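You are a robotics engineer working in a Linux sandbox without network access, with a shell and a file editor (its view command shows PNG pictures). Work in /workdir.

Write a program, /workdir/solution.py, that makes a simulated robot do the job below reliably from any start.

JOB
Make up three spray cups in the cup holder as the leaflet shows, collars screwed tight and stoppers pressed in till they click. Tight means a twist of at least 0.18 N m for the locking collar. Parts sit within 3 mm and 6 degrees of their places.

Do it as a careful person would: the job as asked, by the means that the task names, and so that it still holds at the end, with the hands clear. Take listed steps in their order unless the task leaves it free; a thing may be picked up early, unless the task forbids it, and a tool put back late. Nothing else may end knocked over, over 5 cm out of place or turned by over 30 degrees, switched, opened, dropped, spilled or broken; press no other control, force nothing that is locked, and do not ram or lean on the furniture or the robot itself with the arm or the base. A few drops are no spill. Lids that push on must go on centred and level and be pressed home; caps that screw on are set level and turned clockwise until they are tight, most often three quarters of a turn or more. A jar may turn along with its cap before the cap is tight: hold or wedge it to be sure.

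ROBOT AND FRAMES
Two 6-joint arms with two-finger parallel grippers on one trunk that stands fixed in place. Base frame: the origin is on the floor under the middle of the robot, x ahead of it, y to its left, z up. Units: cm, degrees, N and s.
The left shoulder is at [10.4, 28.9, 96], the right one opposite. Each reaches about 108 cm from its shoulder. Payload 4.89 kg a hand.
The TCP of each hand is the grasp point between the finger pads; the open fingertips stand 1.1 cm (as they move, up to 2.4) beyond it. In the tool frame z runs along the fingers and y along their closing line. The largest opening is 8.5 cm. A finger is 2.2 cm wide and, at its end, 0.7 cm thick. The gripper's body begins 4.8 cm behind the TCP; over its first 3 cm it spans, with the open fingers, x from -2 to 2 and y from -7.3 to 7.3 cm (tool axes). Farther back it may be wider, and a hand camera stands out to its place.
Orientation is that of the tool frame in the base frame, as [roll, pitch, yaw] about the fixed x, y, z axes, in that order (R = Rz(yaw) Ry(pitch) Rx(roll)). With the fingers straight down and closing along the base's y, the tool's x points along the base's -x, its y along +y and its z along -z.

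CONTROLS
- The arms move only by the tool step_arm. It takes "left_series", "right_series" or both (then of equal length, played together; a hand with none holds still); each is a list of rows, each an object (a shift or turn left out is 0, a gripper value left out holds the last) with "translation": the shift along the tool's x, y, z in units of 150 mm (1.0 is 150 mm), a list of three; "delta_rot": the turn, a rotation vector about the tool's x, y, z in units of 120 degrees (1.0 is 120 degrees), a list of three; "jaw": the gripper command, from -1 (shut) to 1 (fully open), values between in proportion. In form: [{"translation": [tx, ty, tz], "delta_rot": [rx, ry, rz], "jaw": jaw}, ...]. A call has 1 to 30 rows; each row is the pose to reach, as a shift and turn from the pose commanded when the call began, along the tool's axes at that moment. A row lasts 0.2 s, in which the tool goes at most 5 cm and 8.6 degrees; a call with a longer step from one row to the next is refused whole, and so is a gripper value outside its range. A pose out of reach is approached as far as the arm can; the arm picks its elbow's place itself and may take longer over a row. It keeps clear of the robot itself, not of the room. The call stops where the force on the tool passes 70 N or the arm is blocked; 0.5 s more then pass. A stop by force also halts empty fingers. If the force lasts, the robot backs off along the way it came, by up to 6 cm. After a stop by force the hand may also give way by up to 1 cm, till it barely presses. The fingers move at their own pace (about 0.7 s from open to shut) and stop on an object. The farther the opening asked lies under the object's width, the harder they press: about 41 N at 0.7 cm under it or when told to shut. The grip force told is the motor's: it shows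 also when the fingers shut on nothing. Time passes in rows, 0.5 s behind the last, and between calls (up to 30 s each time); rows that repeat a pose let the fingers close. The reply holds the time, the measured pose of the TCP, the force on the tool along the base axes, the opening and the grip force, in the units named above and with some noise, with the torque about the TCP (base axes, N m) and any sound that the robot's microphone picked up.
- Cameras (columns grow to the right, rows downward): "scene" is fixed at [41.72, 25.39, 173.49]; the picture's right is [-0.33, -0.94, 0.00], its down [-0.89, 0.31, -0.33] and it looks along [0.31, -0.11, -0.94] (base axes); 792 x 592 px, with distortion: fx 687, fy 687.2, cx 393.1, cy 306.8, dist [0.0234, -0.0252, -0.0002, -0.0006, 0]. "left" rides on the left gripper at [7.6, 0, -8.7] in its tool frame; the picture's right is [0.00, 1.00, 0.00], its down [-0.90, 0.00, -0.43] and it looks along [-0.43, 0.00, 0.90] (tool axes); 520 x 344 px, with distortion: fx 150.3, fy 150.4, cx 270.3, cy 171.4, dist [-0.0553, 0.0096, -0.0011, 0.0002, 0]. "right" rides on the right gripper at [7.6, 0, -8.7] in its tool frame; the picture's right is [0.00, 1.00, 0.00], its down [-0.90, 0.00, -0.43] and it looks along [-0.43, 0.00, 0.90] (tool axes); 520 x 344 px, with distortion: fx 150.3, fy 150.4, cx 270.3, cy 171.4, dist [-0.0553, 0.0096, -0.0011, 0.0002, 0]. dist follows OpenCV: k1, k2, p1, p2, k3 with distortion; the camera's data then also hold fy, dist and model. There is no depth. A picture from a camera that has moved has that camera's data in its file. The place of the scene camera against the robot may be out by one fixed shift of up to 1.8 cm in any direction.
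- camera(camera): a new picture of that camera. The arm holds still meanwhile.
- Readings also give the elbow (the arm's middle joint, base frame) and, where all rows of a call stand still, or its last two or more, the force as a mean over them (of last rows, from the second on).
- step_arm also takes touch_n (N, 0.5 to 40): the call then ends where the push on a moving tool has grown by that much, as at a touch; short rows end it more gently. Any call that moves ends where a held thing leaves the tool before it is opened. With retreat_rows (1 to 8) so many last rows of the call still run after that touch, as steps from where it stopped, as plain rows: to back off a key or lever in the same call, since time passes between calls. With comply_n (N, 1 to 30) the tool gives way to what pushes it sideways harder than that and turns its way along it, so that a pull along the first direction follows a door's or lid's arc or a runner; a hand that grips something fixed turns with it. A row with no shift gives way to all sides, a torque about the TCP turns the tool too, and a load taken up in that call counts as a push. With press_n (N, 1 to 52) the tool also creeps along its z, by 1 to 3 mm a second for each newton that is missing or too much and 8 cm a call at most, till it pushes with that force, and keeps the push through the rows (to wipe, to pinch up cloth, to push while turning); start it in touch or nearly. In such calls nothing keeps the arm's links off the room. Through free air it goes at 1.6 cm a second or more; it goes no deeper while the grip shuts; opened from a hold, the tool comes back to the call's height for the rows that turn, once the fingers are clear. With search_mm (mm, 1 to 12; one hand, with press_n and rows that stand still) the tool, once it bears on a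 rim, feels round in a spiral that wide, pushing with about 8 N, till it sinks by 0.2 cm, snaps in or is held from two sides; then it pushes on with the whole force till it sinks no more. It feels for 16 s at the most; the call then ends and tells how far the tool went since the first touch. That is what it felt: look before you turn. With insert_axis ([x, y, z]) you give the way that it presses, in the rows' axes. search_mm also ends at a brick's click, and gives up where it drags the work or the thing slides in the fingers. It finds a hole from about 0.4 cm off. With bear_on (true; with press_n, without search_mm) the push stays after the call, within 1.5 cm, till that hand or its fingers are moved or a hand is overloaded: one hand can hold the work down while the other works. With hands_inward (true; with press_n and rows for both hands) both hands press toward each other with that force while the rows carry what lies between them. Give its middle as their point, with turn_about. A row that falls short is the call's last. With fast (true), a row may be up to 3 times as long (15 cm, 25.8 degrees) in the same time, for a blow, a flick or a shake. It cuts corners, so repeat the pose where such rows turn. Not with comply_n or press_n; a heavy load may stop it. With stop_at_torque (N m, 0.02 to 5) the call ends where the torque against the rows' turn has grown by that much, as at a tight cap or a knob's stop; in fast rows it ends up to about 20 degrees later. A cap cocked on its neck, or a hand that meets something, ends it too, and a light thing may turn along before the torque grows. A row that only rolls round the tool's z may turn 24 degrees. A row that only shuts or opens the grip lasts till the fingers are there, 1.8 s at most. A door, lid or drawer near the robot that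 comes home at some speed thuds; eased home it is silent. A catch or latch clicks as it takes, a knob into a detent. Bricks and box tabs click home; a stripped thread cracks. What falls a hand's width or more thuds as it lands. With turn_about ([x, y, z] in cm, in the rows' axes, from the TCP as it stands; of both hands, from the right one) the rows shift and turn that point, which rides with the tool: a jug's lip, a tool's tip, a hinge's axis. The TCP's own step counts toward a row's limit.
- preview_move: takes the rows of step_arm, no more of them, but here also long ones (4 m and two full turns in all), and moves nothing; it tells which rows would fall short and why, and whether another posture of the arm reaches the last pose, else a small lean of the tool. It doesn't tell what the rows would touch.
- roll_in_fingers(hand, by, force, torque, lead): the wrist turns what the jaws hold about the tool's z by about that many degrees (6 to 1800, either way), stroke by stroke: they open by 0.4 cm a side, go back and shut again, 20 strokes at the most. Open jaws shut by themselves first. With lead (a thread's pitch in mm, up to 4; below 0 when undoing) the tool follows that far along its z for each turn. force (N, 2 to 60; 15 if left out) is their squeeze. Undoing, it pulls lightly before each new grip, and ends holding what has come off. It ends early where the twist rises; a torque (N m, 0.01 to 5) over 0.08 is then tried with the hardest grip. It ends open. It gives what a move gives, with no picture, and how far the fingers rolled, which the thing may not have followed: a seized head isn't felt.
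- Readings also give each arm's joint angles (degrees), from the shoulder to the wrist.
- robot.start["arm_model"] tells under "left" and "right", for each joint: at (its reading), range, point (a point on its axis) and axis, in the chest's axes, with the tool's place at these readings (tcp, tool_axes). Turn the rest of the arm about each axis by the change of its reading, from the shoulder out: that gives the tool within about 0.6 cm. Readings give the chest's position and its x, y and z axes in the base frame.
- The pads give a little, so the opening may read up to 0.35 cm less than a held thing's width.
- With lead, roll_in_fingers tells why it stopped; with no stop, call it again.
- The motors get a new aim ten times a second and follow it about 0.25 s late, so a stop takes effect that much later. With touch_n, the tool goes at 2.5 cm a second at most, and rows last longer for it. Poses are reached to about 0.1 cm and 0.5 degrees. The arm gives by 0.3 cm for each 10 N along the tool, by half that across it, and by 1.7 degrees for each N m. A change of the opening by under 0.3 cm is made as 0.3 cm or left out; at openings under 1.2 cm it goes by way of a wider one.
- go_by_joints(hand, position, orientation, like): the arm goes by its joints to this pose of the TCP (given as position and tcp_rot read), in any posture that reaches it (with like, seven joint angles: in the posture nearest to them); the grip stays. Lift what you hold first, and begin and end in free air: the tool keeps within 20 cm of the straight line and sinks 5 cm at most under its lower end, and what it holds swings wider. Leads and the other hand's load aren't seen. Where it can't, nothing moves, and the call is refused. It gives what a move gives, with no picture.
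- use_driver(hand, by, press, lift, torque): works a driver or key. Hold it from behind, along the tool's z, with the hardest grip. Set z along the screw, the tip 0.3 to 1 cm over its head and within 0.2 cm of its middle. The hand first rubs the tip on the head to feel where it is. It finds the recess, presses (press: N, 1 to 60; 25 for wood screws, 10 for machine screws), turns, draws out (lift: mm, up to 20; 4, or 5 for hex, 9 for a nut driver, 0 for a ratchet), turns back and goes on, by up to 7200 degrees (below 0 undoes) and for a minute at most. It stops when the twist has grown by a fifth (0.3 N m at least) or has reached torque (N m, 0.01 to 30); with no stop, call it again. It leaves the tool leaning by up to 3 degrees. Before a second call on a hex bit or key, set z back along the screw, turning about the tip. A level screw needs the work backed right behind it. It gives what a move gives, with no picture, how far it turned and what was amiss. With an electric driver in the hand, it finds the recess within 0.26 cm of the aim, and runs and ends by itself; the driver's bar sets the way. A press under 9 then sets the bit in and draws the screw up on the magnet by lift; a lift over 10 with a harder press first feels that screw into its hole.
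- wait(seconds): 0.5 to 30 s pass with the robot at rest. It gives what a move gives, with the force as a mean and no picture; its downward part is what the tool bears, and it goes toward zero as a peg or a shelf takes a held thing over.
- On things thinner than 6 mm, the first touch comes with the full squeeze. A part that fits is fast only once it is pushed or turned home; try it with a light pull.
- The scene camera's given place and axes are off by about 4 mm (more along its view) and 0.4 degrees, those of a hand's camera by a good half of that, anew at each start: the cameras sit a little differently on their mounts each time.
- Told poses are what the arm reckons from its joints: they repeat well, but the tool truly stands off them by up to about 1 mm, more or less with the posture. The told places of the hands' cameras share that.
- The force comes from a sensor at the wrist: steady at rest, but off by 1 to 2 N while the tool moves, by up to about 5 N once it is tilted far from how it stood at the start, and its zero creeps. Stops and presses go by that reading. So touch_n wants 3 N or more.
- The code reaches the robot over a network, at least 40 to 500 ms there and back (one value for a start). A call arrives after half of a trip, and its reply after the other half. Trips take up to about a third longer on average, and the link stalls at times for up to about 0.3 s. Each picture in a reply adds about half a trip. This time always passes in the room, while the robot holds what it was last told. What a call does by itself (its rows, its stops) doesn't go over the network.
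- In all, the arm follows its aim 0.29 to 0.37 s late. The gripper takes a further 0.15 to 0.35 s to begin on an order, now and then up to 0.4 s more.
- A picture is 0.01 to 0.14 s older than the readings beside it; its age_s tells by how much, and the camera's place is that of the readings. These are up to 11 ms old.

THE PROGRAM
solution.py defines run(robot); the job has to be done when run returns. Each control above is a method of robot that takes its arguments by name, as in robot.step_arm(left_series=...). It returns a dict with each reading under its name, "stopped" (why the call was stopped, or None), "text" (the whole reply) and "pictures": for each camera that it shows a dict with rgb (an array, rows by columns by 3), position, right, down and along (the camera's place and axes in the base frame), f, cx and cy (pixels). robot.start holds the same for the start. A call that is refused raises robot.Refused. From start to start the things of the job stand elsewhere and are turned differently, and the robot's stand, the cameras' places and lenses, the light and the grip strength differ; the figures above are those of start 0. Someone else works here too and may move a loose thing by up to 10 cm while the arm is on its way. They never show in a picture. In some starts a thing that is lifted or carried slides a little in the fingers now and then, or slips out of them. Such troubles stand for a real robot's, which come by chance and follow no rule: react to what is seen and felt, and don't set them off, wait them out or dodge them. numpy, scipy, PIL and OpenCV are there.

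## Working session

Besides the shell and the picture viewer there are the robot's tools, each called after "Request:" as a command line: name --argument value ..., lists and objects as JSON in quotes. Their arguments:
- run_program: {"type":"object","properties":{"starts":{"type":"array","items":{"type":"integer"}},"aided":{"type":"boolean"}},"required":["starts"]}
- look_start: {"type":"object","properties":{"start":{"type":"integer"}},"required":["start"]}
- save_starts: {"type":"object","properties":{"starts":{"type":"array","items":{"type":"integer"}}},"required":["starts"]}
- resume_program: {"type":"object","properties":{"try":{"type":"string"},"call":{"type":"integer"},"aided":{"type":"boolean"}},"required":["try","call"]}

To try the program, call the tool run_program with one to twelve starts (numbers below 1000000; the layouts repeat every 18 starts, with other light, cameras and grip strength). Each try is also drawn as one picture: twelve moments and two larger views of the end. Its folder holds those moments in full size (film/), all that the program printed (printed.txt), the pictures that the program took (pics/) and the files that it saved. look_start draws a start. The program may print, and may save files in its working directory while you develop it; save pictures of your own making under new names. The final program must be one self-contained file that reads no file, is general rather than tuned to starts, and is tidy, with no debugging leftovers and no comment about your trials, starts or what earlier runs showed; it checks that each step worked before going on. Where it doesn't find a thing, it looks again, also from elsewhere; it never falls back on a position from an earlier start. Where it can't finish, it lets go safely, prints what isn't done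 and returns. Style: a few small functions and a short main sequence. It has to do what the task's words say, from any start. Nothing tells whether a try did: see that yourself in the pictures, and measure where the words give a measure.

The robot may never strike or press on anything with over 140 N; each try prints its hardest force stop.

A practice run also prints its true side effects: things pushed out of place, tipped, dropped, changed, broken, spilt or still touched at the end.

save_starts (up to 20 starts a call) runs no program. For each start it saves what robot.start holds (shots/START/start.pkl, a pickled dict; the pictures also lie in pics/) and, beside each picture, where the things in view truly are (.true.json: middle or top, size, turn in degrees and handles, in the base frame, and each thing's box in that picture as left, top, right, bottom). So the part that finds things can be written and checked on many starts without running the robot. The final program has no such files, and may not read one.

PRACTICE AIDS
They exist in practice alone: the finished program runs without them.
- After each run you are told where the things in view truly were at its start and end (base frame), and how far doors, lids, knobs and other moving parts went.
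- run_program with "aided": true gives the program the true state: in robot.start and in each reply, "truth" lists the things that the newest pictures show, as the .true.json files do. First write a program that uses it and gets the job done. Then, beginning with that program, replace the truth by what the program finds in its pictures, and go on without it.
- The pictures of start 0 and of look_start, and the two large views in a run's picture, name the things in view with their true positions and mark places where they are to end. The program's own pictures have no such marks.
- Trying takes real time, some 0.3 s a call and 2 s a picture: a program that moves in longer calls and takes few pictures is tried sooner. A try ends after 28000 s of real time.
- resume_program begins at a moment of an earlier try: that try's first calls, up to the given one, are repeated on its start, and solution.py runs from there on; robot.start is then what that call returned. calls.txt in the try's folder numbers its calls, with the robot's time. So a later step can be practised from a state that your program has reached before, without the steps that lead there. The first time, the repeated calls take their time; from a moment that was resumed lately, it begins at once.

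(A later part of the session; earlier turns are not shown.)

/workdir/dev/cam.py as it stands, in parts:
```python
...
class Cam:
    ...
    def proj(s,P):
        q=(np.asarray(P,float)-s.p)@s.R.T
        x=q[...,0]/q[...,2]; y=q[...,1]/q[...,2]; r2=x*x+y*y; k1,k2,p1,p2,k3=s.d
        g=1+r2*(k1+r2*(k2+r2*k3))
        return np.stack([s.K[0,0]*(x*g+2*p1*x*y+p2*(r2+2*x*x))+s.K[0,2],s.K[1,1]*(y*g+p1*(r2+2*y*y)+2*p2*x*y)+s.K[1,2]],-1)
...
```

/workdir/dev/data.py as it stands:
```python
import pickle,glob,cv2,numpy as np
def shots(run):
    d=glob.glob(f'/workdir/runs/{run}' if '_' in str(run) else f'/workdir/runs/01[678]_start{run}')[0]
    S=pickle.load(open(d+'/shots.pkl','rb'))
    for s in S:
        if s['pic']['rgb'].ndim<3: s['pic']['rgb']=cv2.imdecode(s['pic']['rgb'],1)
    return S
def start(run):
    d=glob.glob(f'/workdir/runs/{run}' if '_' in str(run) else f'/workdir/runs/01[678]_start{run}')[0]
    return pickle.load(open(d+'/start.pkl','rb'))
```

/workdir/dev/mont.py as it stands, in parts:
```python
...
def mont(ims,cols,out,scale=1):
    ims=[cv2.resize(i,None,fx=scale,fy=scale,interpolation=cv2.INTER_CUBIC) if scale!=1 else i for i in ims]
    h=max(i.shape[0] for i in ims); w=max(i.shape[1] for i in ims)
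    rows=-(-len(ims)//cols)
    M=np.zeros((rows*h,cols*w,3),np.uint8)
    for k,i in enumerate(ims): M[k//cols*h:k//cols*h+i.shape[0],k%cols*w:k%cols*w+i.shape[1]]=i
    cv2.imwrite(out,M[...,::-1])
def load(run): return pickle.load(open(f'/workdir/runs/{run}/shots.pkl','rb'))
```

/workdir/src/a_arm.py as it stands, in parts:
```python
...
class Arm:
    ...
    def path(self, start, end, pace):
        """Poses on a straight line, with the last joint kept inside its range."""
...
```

View /workdir/pics/a.png

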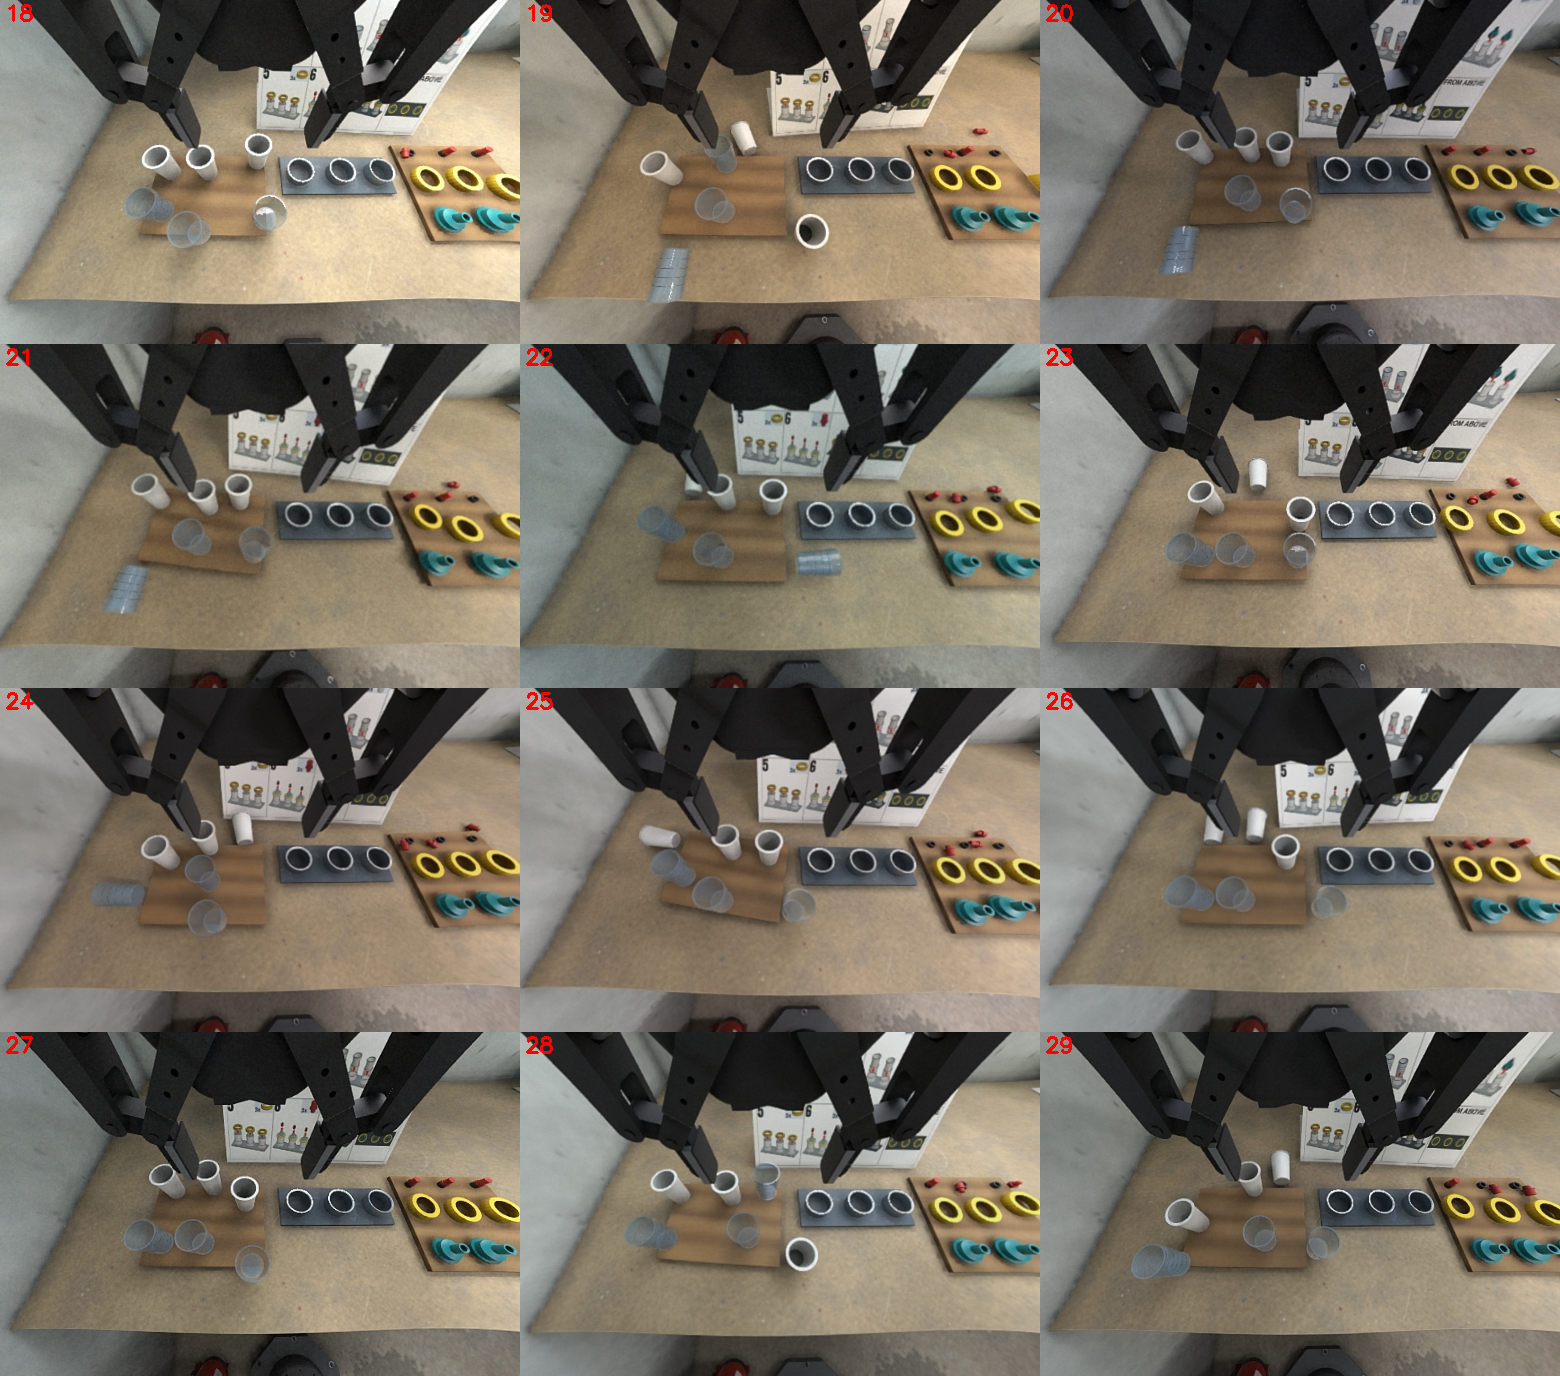

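```bash
cd /workdir; cat > /tmp/v.py <<'EOF'
import sys; sys.path.insert(0,'/workdir/dev')
from data import *; from mont import mont
ims=[]
for n,k in ((18,12),(21,22),(22,20),(27,22),(26,24),(31,18)):
    S=shots(n); s=S[k]
    im=s['pic']['rgb'][::-1,::-1].copy()
    l=np.log(cv2.GaussianBlur(im.astype(np.float32),(0,0),.7)+4)
    u=l[...,2]-l[...,0]; u-=np.median(u[160:]); v=l[...,1]-(l[...,0]+l[...,2])/2; v-=np.median(v[160:])
    ims+=[im,cv2.applyColorMap(np.clip(u*250+100,0,255).astype(np.uint8),cv2.COLORMAP_TURBO)[...,::-1],cv2.applyColorMap(np.clip(v*800+128,0,255).astype(np.uint8),cv2.COLORMAP_TURBO)[...,::-1]]
mont(ims,3,'/workdir/pics/a.png',.9)
EOF
python3 /tmp/v.py
```

```text
(no output)
```

View /workdir/pics/a.png

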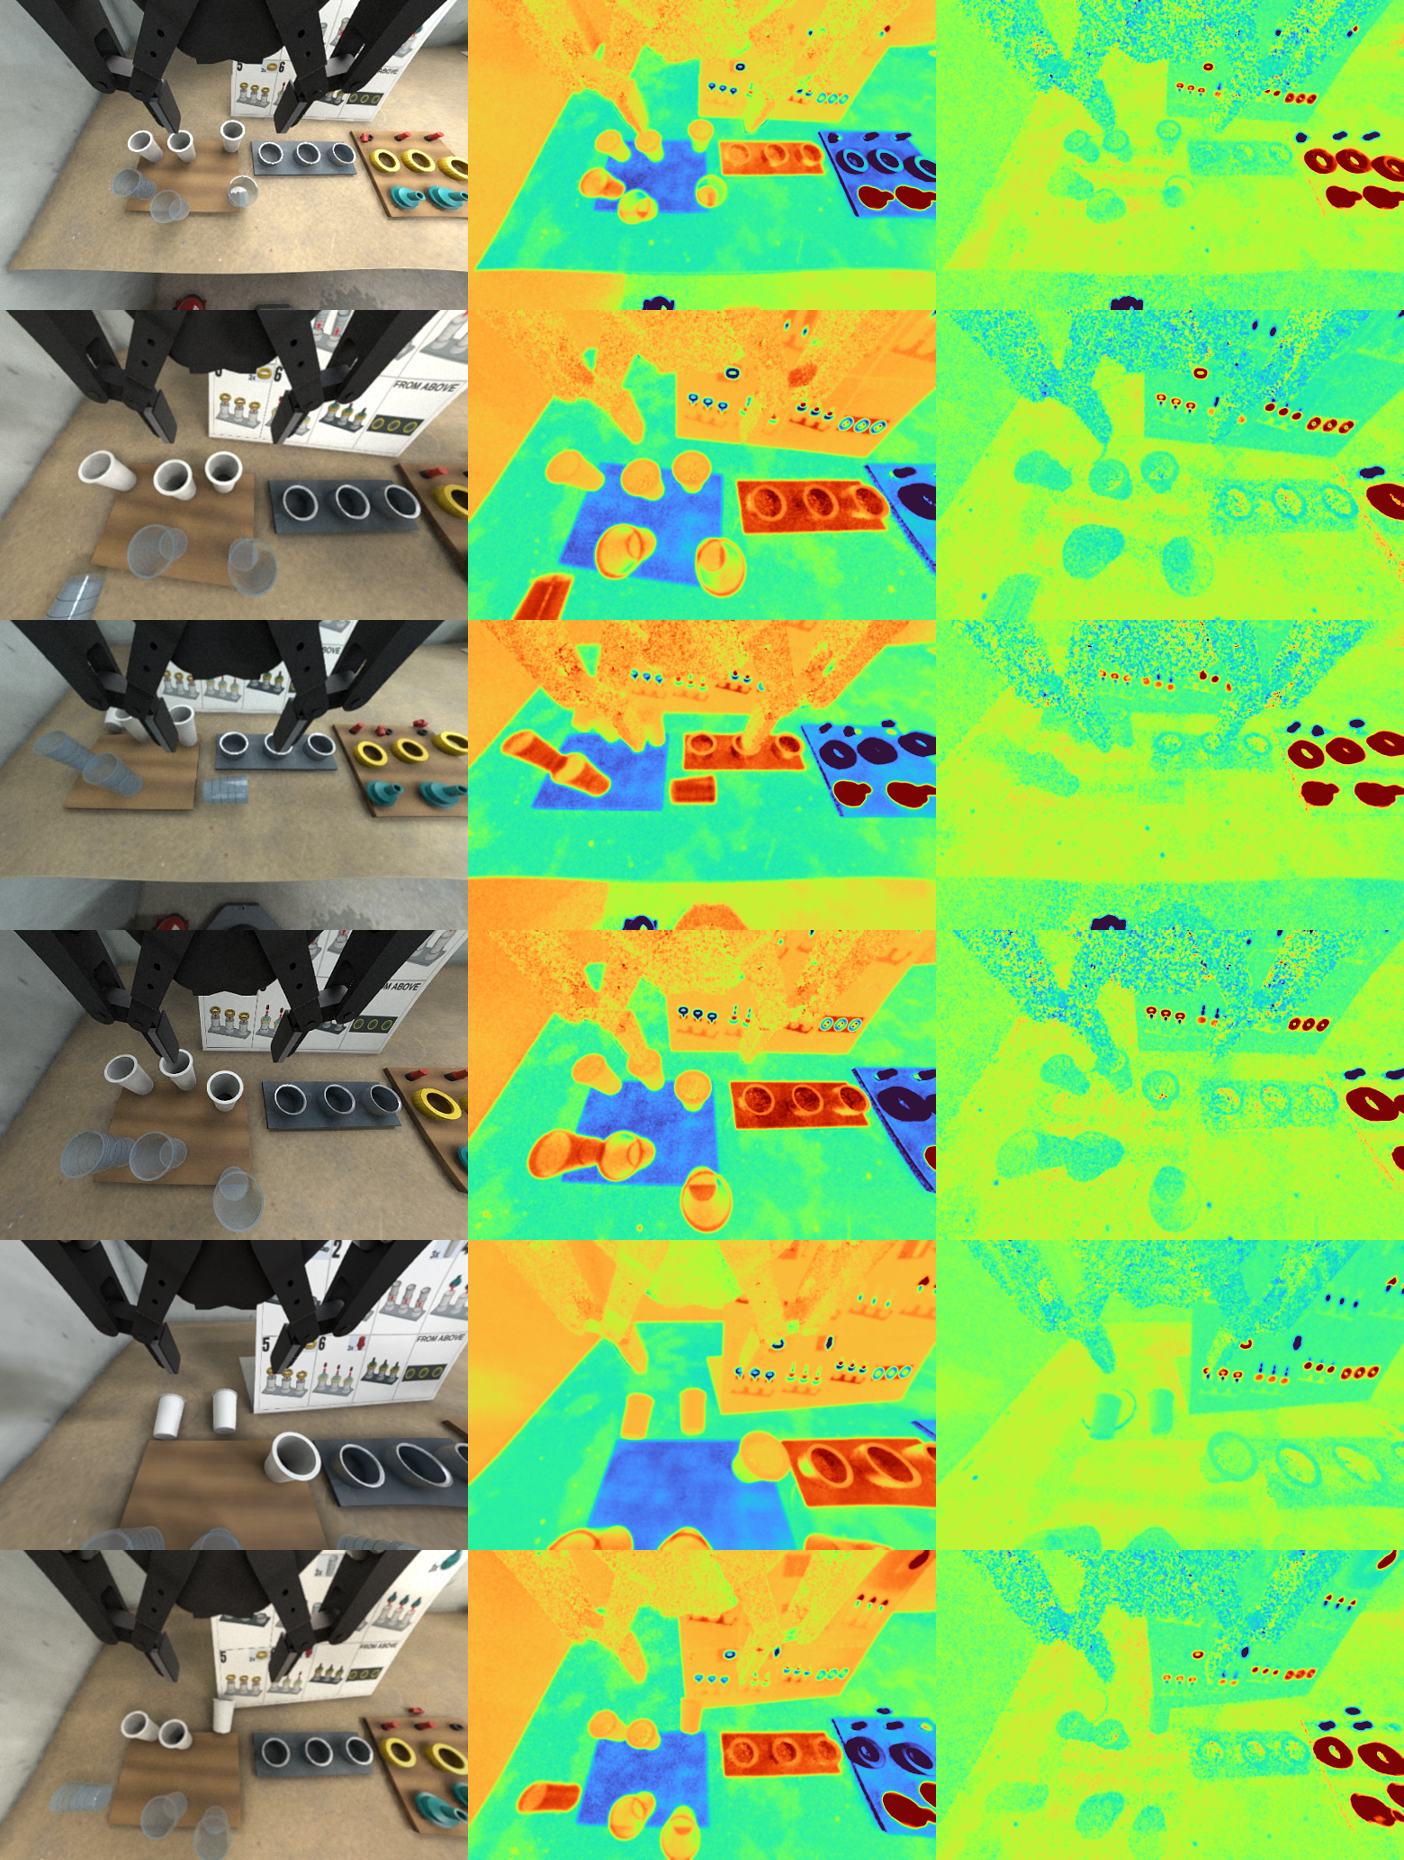

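```bash
cd /workdir; cat > /tmp/v.py <<'EOF'
import sys; sys.path.insert(0,'/workdir/dev')
from data import *; from cam import Cam
from scipy import ndimage
np.set_printoptions(precision=2,suppress=True,linewidth=200)
def feat(s,P):
    c=Cam(s['pic']); uv=c.proj(P); ok=(uv[:,0]>3)&(uv[:,0]<516)&(uv[:,1]>3)&(uv[:,1]<195)
    if ok.sum()<3: return np.full(3,np.nan)
    l=np.log(cv2.GaussianBlur(c.rgb.astype(np.float32),(0,0),.7)+4)[uv[ok,1].round().astype(int),uv[ok,0].round().astype(int)]
    return np.median(np.stack([l[:,2]-l[:,0],l[:,1]-(l[:,0]+l[:,2])/2,l.mean(1)],1),0)
def ring(c,r,z): a=np.arange(24)*np.pi/12; return np.stack([c[0]+r*np.cos(a),c[1]+r*np.sin(a),z+0*a],1)
for n in range(18,33):
    S=shots(n); hx,hy=S[-1]['holder']
    B=np.array([[hx+dx,hy+dy,74] for dx in np.arange(-20,-7,1.) for dy in np.arange(-12,10,1.)])
    for cam in('left','right'):
        ss=[s for s in S if s['cam']==cam]
        F=np.array([feat(s,B) for s in ss]); b=np.nanmedian(F,0)
        sv=[s for s in ss if s['tag']=='survey']; T=sv[0]['truth']
        def cls(name,r,dz):
            f=[feat(s,ring(t['centre'],r,t['centre'][2]+dz))-feat(s,B) for s in sv for t in T if t['name']==name and t['tilt']==0]
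            return np.nanmedian(f,0) if f else None
        H=np.array([[hx+dx,hy+dy,75] for dx in (-3.7,3.7) for dy in np.arange(-12,12,1.)])
        print(n,cam[0],'bench',b,'sd',np.nanstd(F,0),'hold',np.nanmedian([feat(s,H)-feat(s,B) for s in sv],0),*(('lin',cls('cup liner',2.3,3.4),'cup',cls('outer cup',2.,3.6)) if cam=='left' else ('lid',cls('strainer lid',1.4,.2),'col',cls('locking collar',2.5,.8),'st',cls('spout stopper',.2,1.2))))
EOF
python3 /tmp/v.py 2>/dev/null
```

```text
18 l bench [-0.29  0.05  5.27] sd [0.01 0.   0.04] hold [ 0.45 -0.02 -0.42] lin [ 0.27 -0.04  0.02] cup [ 0.22 -0.02 -0.41]
18 r bench [-0.35  0.04  5.29] sd [0.01 0.   0.04] hold [ 0.46 -0.02 -0.42] lid [ 1.17  0.34 -0.29] col [-0.03  0.13  0.14] st [-0.26 -0.28 -0.07]
19 l bench [-0.37  0.05  5.03] sd [0.02 0.   0.08] hold [ 0.42 -0.03 -0.38] lin [ 0.29 -0.03  0.34] cup [ 0.23 -0.03 -0.34]
19 r bench [-0.45  0.03  4.77] sd [0.01 0.   0.07] hold [ 0.48 -0.03 -0.52] lid [ 1.17  0.33 -0.14] col [-0.81  0.38  0.17] st [-0.63 -0.48 -0.17]
20 l bench [-0.26  0.02  4.93] sd [0.06 0.   0.05] hold [ 0.41 -0.03 -0.54] lin [ 0.25 -0.02  0.08] cup [ 0.22 -0.03 -0.39]
20 r bench [-0.26  0.04  4.83] sd [0.01 0.   0.08] hold [ 0.48 -0.02 -0.61] lid [ 1.15  0.33 -0.24] col [-0.72  0.32  0.11] st [-0.68 -0.47 -0.42]
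21 l bench [-0.31  0.06  4.91] sd [0.06 0.   0.09] hold [ 0.43 -0.04 -0.44] lin [ 0.27 -0.04  0.42] cup [ 0.22 -0.03 -0.3 ]
21 r bench [-0.4   0.05  4.96] sd [0.01 0.   0.09] hold [ 0.46 -0.02 -0.58] lid [ 1.16  0.35 -0.26] col [-0.68  0.37  0.17] st [-0.65 -0.45 -0.3 ]
22 l bench [-0.24  0.07  4.96] sd [0.01 0.   0.07] hold [ 0.43 -0.03 -0.37] lin [ 0.26 -0.04  0.29] cup [ 0.23 -0.02 -0.43]
22 r bench [-0.29  0.06  5.41] sd [0.02 0.01 0.05] hold [ 0.46 -0.03 -0.45] lid [ 1.07  0.3  -0.24] col [-0.28  0.22 -0.05] st [-0.38 -0.29 -0.28]
23 l bench [-0.27  0.03  5.15] sd [0.01 0.   0.05] hold [ 0.42 -0.03 -0.35] lin [ 0.25 -0.03  0.25] cup [ 0.2  -0.02 -0.44]
23 r bench [-0.28  0.03  5.08] sd [0.   0.   0.05] hold [ 0.47 -0.02 -0.47] lid [ 1.04  0.3  -0.26] col [-0.37  0.24  0.15] st [-0.4  -0.33 -0.1 ]
24 l bench [-0.33  0.03  4.87] sd [0.01 0.   0.08] hold [ 0.46 -0.04 -0.4 ] lin [ 0.28 -0.03  0.27] cup [ 0.24 -0.03 -0.32]
24 r bench [-0.37  0.03  4.93] sd [0.01 0.   0.06] hold [ 0.5  -0.03 -0.53] lid [ 1.28  0.38 -0.25] col [-0.71  0.38  0.15] st None
25 l bench [-0.28  0.02  4.98] sd [0.05 0.   0.09] hold [ 0.38 -0.03 -0.43] lin [ 0.25 -0.02  0.2 ] cup [ 0.2  -0.02 -0.35]
25 r bench [-0.21  0.03  5.03] sd [0.01 0.   0.06] hold [ 0.47 -0.02 -0.5 ] lid [ 1.15  0.33 -0.18] col [-0.48  0.28  0.2 ] st None
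26 l bench [-0.26  0.04  4.91] sd [0.08 0.   0.1 ] hold [ 0.41 -0.03 -0.38] lin [ 0.24 -0.03  0.35] cup [ 0.22 -0.02 -0.31]
26 r bench [-0.31  0.04  4.91] sd [0.01 0.   0.08] hold [ 0.48 -0.02 -0.53] lid [ 1.19  0.35 -0.24] col [-0.67  0.33  0.22] st [-0.69 -0.47 -0.25]
27 l bench [-0.27  0.05  5.  ] sd [0.   0.   0.05] hold [ 0.47 -0.03 -0.54] lin [ 0.28 -0.03  0.23] cup [ 0.23 -0.02 -0.37]
27 r bench [-0.33  0.04  4.93] sd [0.01 0.   0.05] hold [ 0.5  -0.02 -0.6 ] lid [ 1.23  0.37 -0.32] col [-0.61  0.32  0.11] st [-0.73 -0.48 -0.38]
28 l bench [-0.24  0.04  5.  ] sd [0.03 0.   0.05] hold [ 0.42 -0.03 -0.28] lin [ 0.25 -0.03  0.29] cup [ 0.19 -0.01 -0.4 ]
28 r bench [-0.26  0.04  5.04] sd [0.   0.   0.05] hold [ 0.48 -0.02 -0.45] lid [ 1.07  0.31 -0.19] col [-0.38  0.26  0.24] st [-0.43 -0.38 -0.1 ]
29 l bench [-0.24  0.04  4.91] sd [0.01 0.   0.05] hold [ 0.43 -0.03 -0.51] lin [ 0.23 -0.03  0.21] cup [ 0.25 -0.02 -0.26]
29 r bench [-0.22  0.05  4.91] sd [0.01 0.   0.06] hold [ 0.47 -0.02 -0.6 ] lid [ 1.14  0.33 -0.2 ] col [-0.75  0.34  0.14] st [-0.67 -0.46 -0.35]
30 l bench [-0.3   0.03  5.06] sd [0.01 0.   0.07] hold [ 0.39 -0.03 -0.35] lin [ 0.25 -0.02  0.27] cup [ 0.18 -0.01 -0.32]
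30 r bench [-0.34  0.03  5.02] sd [0.01 0.   0.07] hold [ 0.46 -0.02 -0.51] lid [ 1.15  0.33 -0.22] col [-0.38  0.27  0.16] st [-0.65 -0.41 -0.29]
31 l bench [-0.39  0.05  5.09] sd [0.01 0.   0.09] hold [ 0.44 -0.03 -0.47] lin [ 0.29 -0.03  0.09] cup [ 0.2  -0.02 -0.3 ]
31 r bench [-0.42  0.05  5.15] sd [0.01 0.   0.07] hold [ 0.5  -0.02 -0.66] lid [ 1.17  0.35 -0.26] col [-0.56  0.33  0.02] st [-0.66 -0.48 -0.45]
32 l bench [-0.35  0.04  4.8 ] sd [0.03 0.   0.08] hold [ 0.39 -0.03 -0.41] lin [ 0.26 -0.03  0.28] cup [ 0.23 -0.02 -0.22]
32 r bench [-0.34  0.04  4.71] sd [0.01 0.   0.07] hold [ 0.39 -0.02 -0.53] lid [ 1.09  0.29 -0.17] col [-0.79  0.35  0.1 ] st [-0.63 -0.4  -0.15]
```

```bash
cd /workdir; cat > /tmp/v.py <<'EOF'
import sys; sys.path.insert(0,'/workdir/dev')
from data import *; from cam import Cam; from mont import mont
S=shots(31); hx,hy=S[-1]['holder']; ims=[]
for k in (2,14):
    c=Cam(S[k]['pic']); im=cv2.resize(c.rgb,None,fx=1.5,fy=1.5)
    for z,col in((74,(255,0,0)),(0,(0,255,0))):
        for dy in (60,65,70):
            P=np.array([[x,hy+dy,z] for x in np.arange(10,120,2.)]); q=(P-c.p)@c.R.T; P=P[(q[:,2]>1)&(np.hypot(q[:,0],q[:,1])/q[:,2]<2.2)]
            for u in c.proj(P)*1.5: cv2.circle(im,tuple(u.astype(int).tolist()),1,col,-1)
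    ims.append(im[::-1,::-1])
mont(ims,2,'/workdir/pics/a.png')
EOF
python3 /tmp/v.py
```

```text
(no output)
```

View /workdir/pics/a.png

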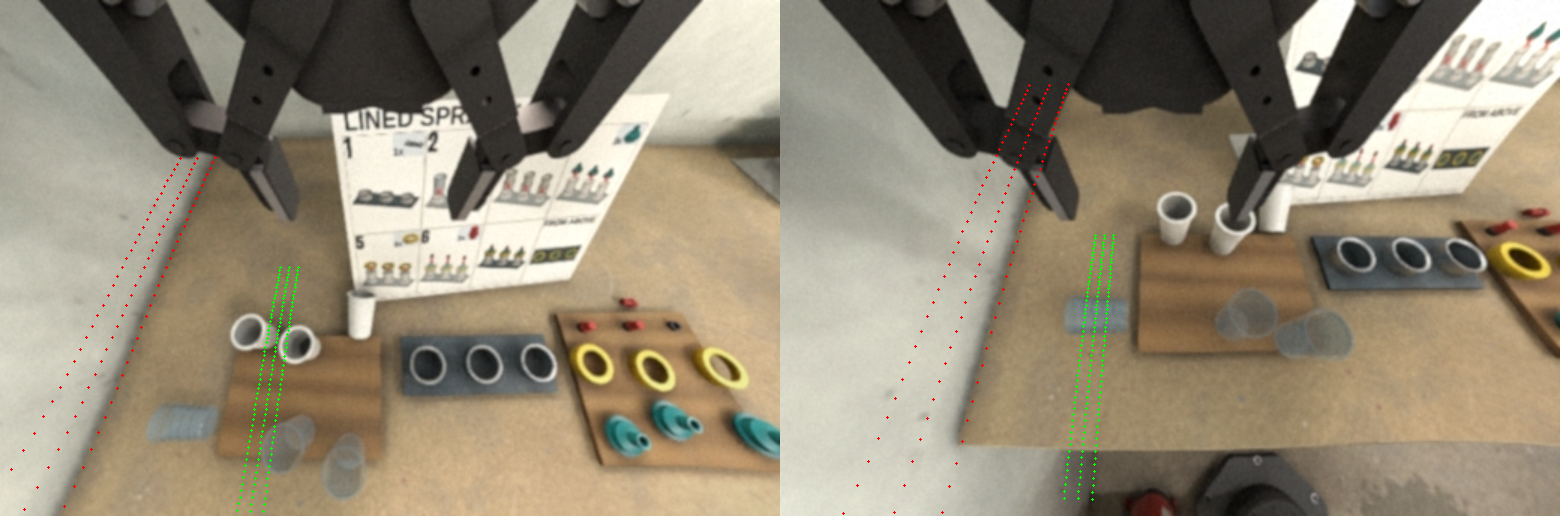

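```bash
cd /workdir; cat > /tmp/v.py <<'EOF'
import sys; sys.path.insert(0,'/workdir/dev')
from data import *; from cam import Cam; from mont import mont
for n in (31,23,24):
    S=shots(n); hx,hy=S[-1]['holder']; out=[]
    for dy in range(58,78,2):
        X,Z=np.meshgrid(np.arange(hx-18,hx+2,.25),np.arange(76,86,.25)); P=np.stack([X,0*X+hy+dy,Z],-1); I=[]
        for k in (2,14):
            c=Cam(S[k]['pic']); uv=c.proj(P).astype(np.float32); g=cv2.remap(c.rgb.mean(2).astype(np.float32),uv[...,0],uv[...,1],1)
            I.append((cv2.GaussianBlur(g,(0,0),2)-cv2.GaussianBlur(g,(0,0),6)).ravel())
        out.append((dy,round(np.corrcoef(*I)[0,1],2)))
    print(n,[(a,float(b)) for a,b in out])
ims=[]
for n,k in ((18,34),(19,21),(19,23),(21,21),(22,21),(24,33),(28,21),(30,34),(32,33)):
    S=shots(n); im=S[k]['pic']['rgb'][::-1,::-1].copy(); cv2.putText(im,f'{n} {S[k]["tag"]}',(5,20),0,.6,(255,0,0),2); ims.append(im)
mont(ims,3,'/workdir/pics/a.png')
EOF
python3 /tmp/v.py
```

```text
31 [(58, 0.13), (60, 0.09), (62, -0.02), (64, -0.09), (66, -0.06), (68, -0.02), (70, -0.01), (72, -0.0), (74, -0.0), (76, -0.0)]
23 [(58, 0.1), (60, 0.07), (62, -0.01), (64, -0.02), (66, 0.02), (68, 0.02), (70, 0.01), (72, 0.01), (74, -0.02), (76, -0.01)]
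24 [(58, 0.29), (60, 0.1), (62, -0.02), (64, 0.01), (66, 0.02), (68, 0.0), (70, -0.01), (72, -0.01), (74, -0.01), (76, -0.01)]
```

View /workdir/pics/a.png

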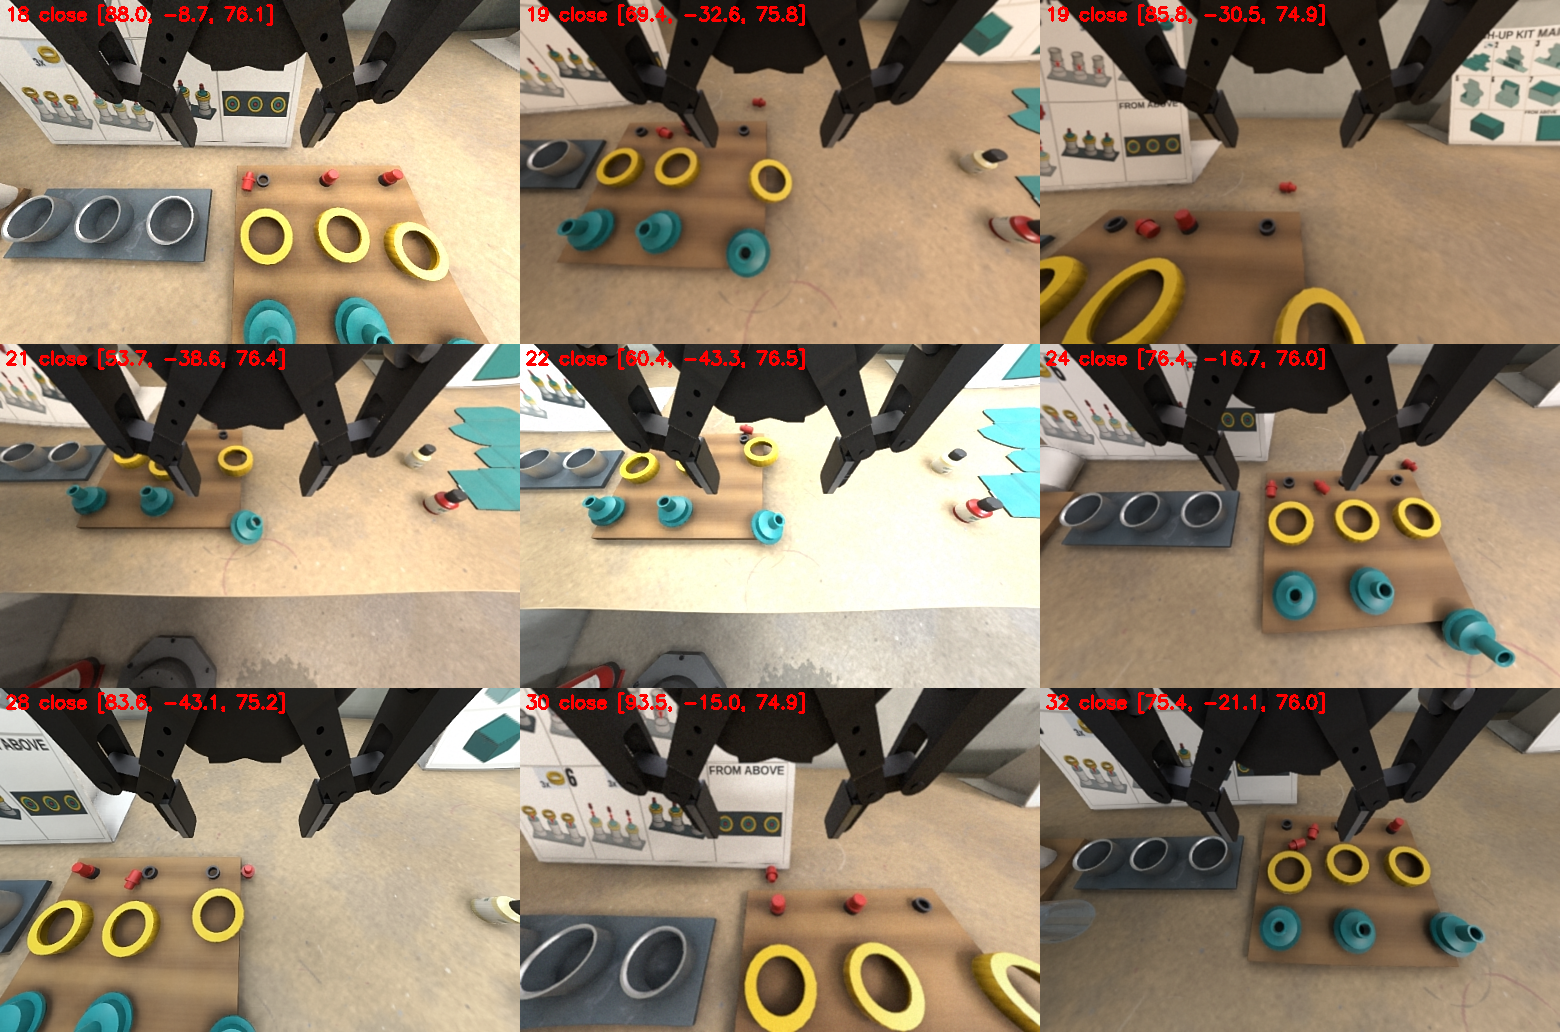

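```bash
cd /workdir; cat > /tmp/v.py <<'EOF'
import sys; sys.path.insert(0,'/workdir/dev')
from data import *; from cam import Cam; from mont import mont
st=pickle.load(open('shots/0/start.pkl','rb')); c=Cam(st['pictures']['scene'])
print(c.onz(np.array([[187,510.],[205,590]]),0))
S=shots(31); c=Cam(S[14]['pic']); ims=[]
im=(np.clip(c.rgb[::-1,::-1][270:,130:290]/140.,0,1)**1.3*255).astype(np.uint8); ims.append(cv2.resize(im,None,fx=3.2,fy=3.2,interpolation=cv2.INTER_CUBIC))
S=shots(22)
for k in (3,8,9,10,13):
    ims.append(S[k]['pic']['rgb'][::-1,::-1])
mont(ims,3,'/workdir/pics/a.png')
import glob
for i in range(18):
    st=pickle.load(open(f'shots/{i}/start.pkl','rb')); print(i,[int(np.percentile(st['pictures'][k]['rgb'][...,0],90)) for k in('left','right')],end='; ')
EOF
python3 /tmp/v.py
```

```text
[[65.94702543 69.6662269   0.        ]
 [47.11197323 69.8955231   0.        ]]
0 [188, 197]; 1 [225, 211]; 2 [166, 232]; 3 [202, 228]; 4 [160, 189]; 5 [213, 201]; 6 [188, 224]; 7 [178, 255]; 8 [224, 214]; 9 [200, 184]; 10 [223, 211]; 11 [172, 193]; 12 [143, 186]; 13 [227, 235]; 14 [222, 223]; 15 [192, 229]; 16 [178, 200]; 17 [146, 169]; 
```

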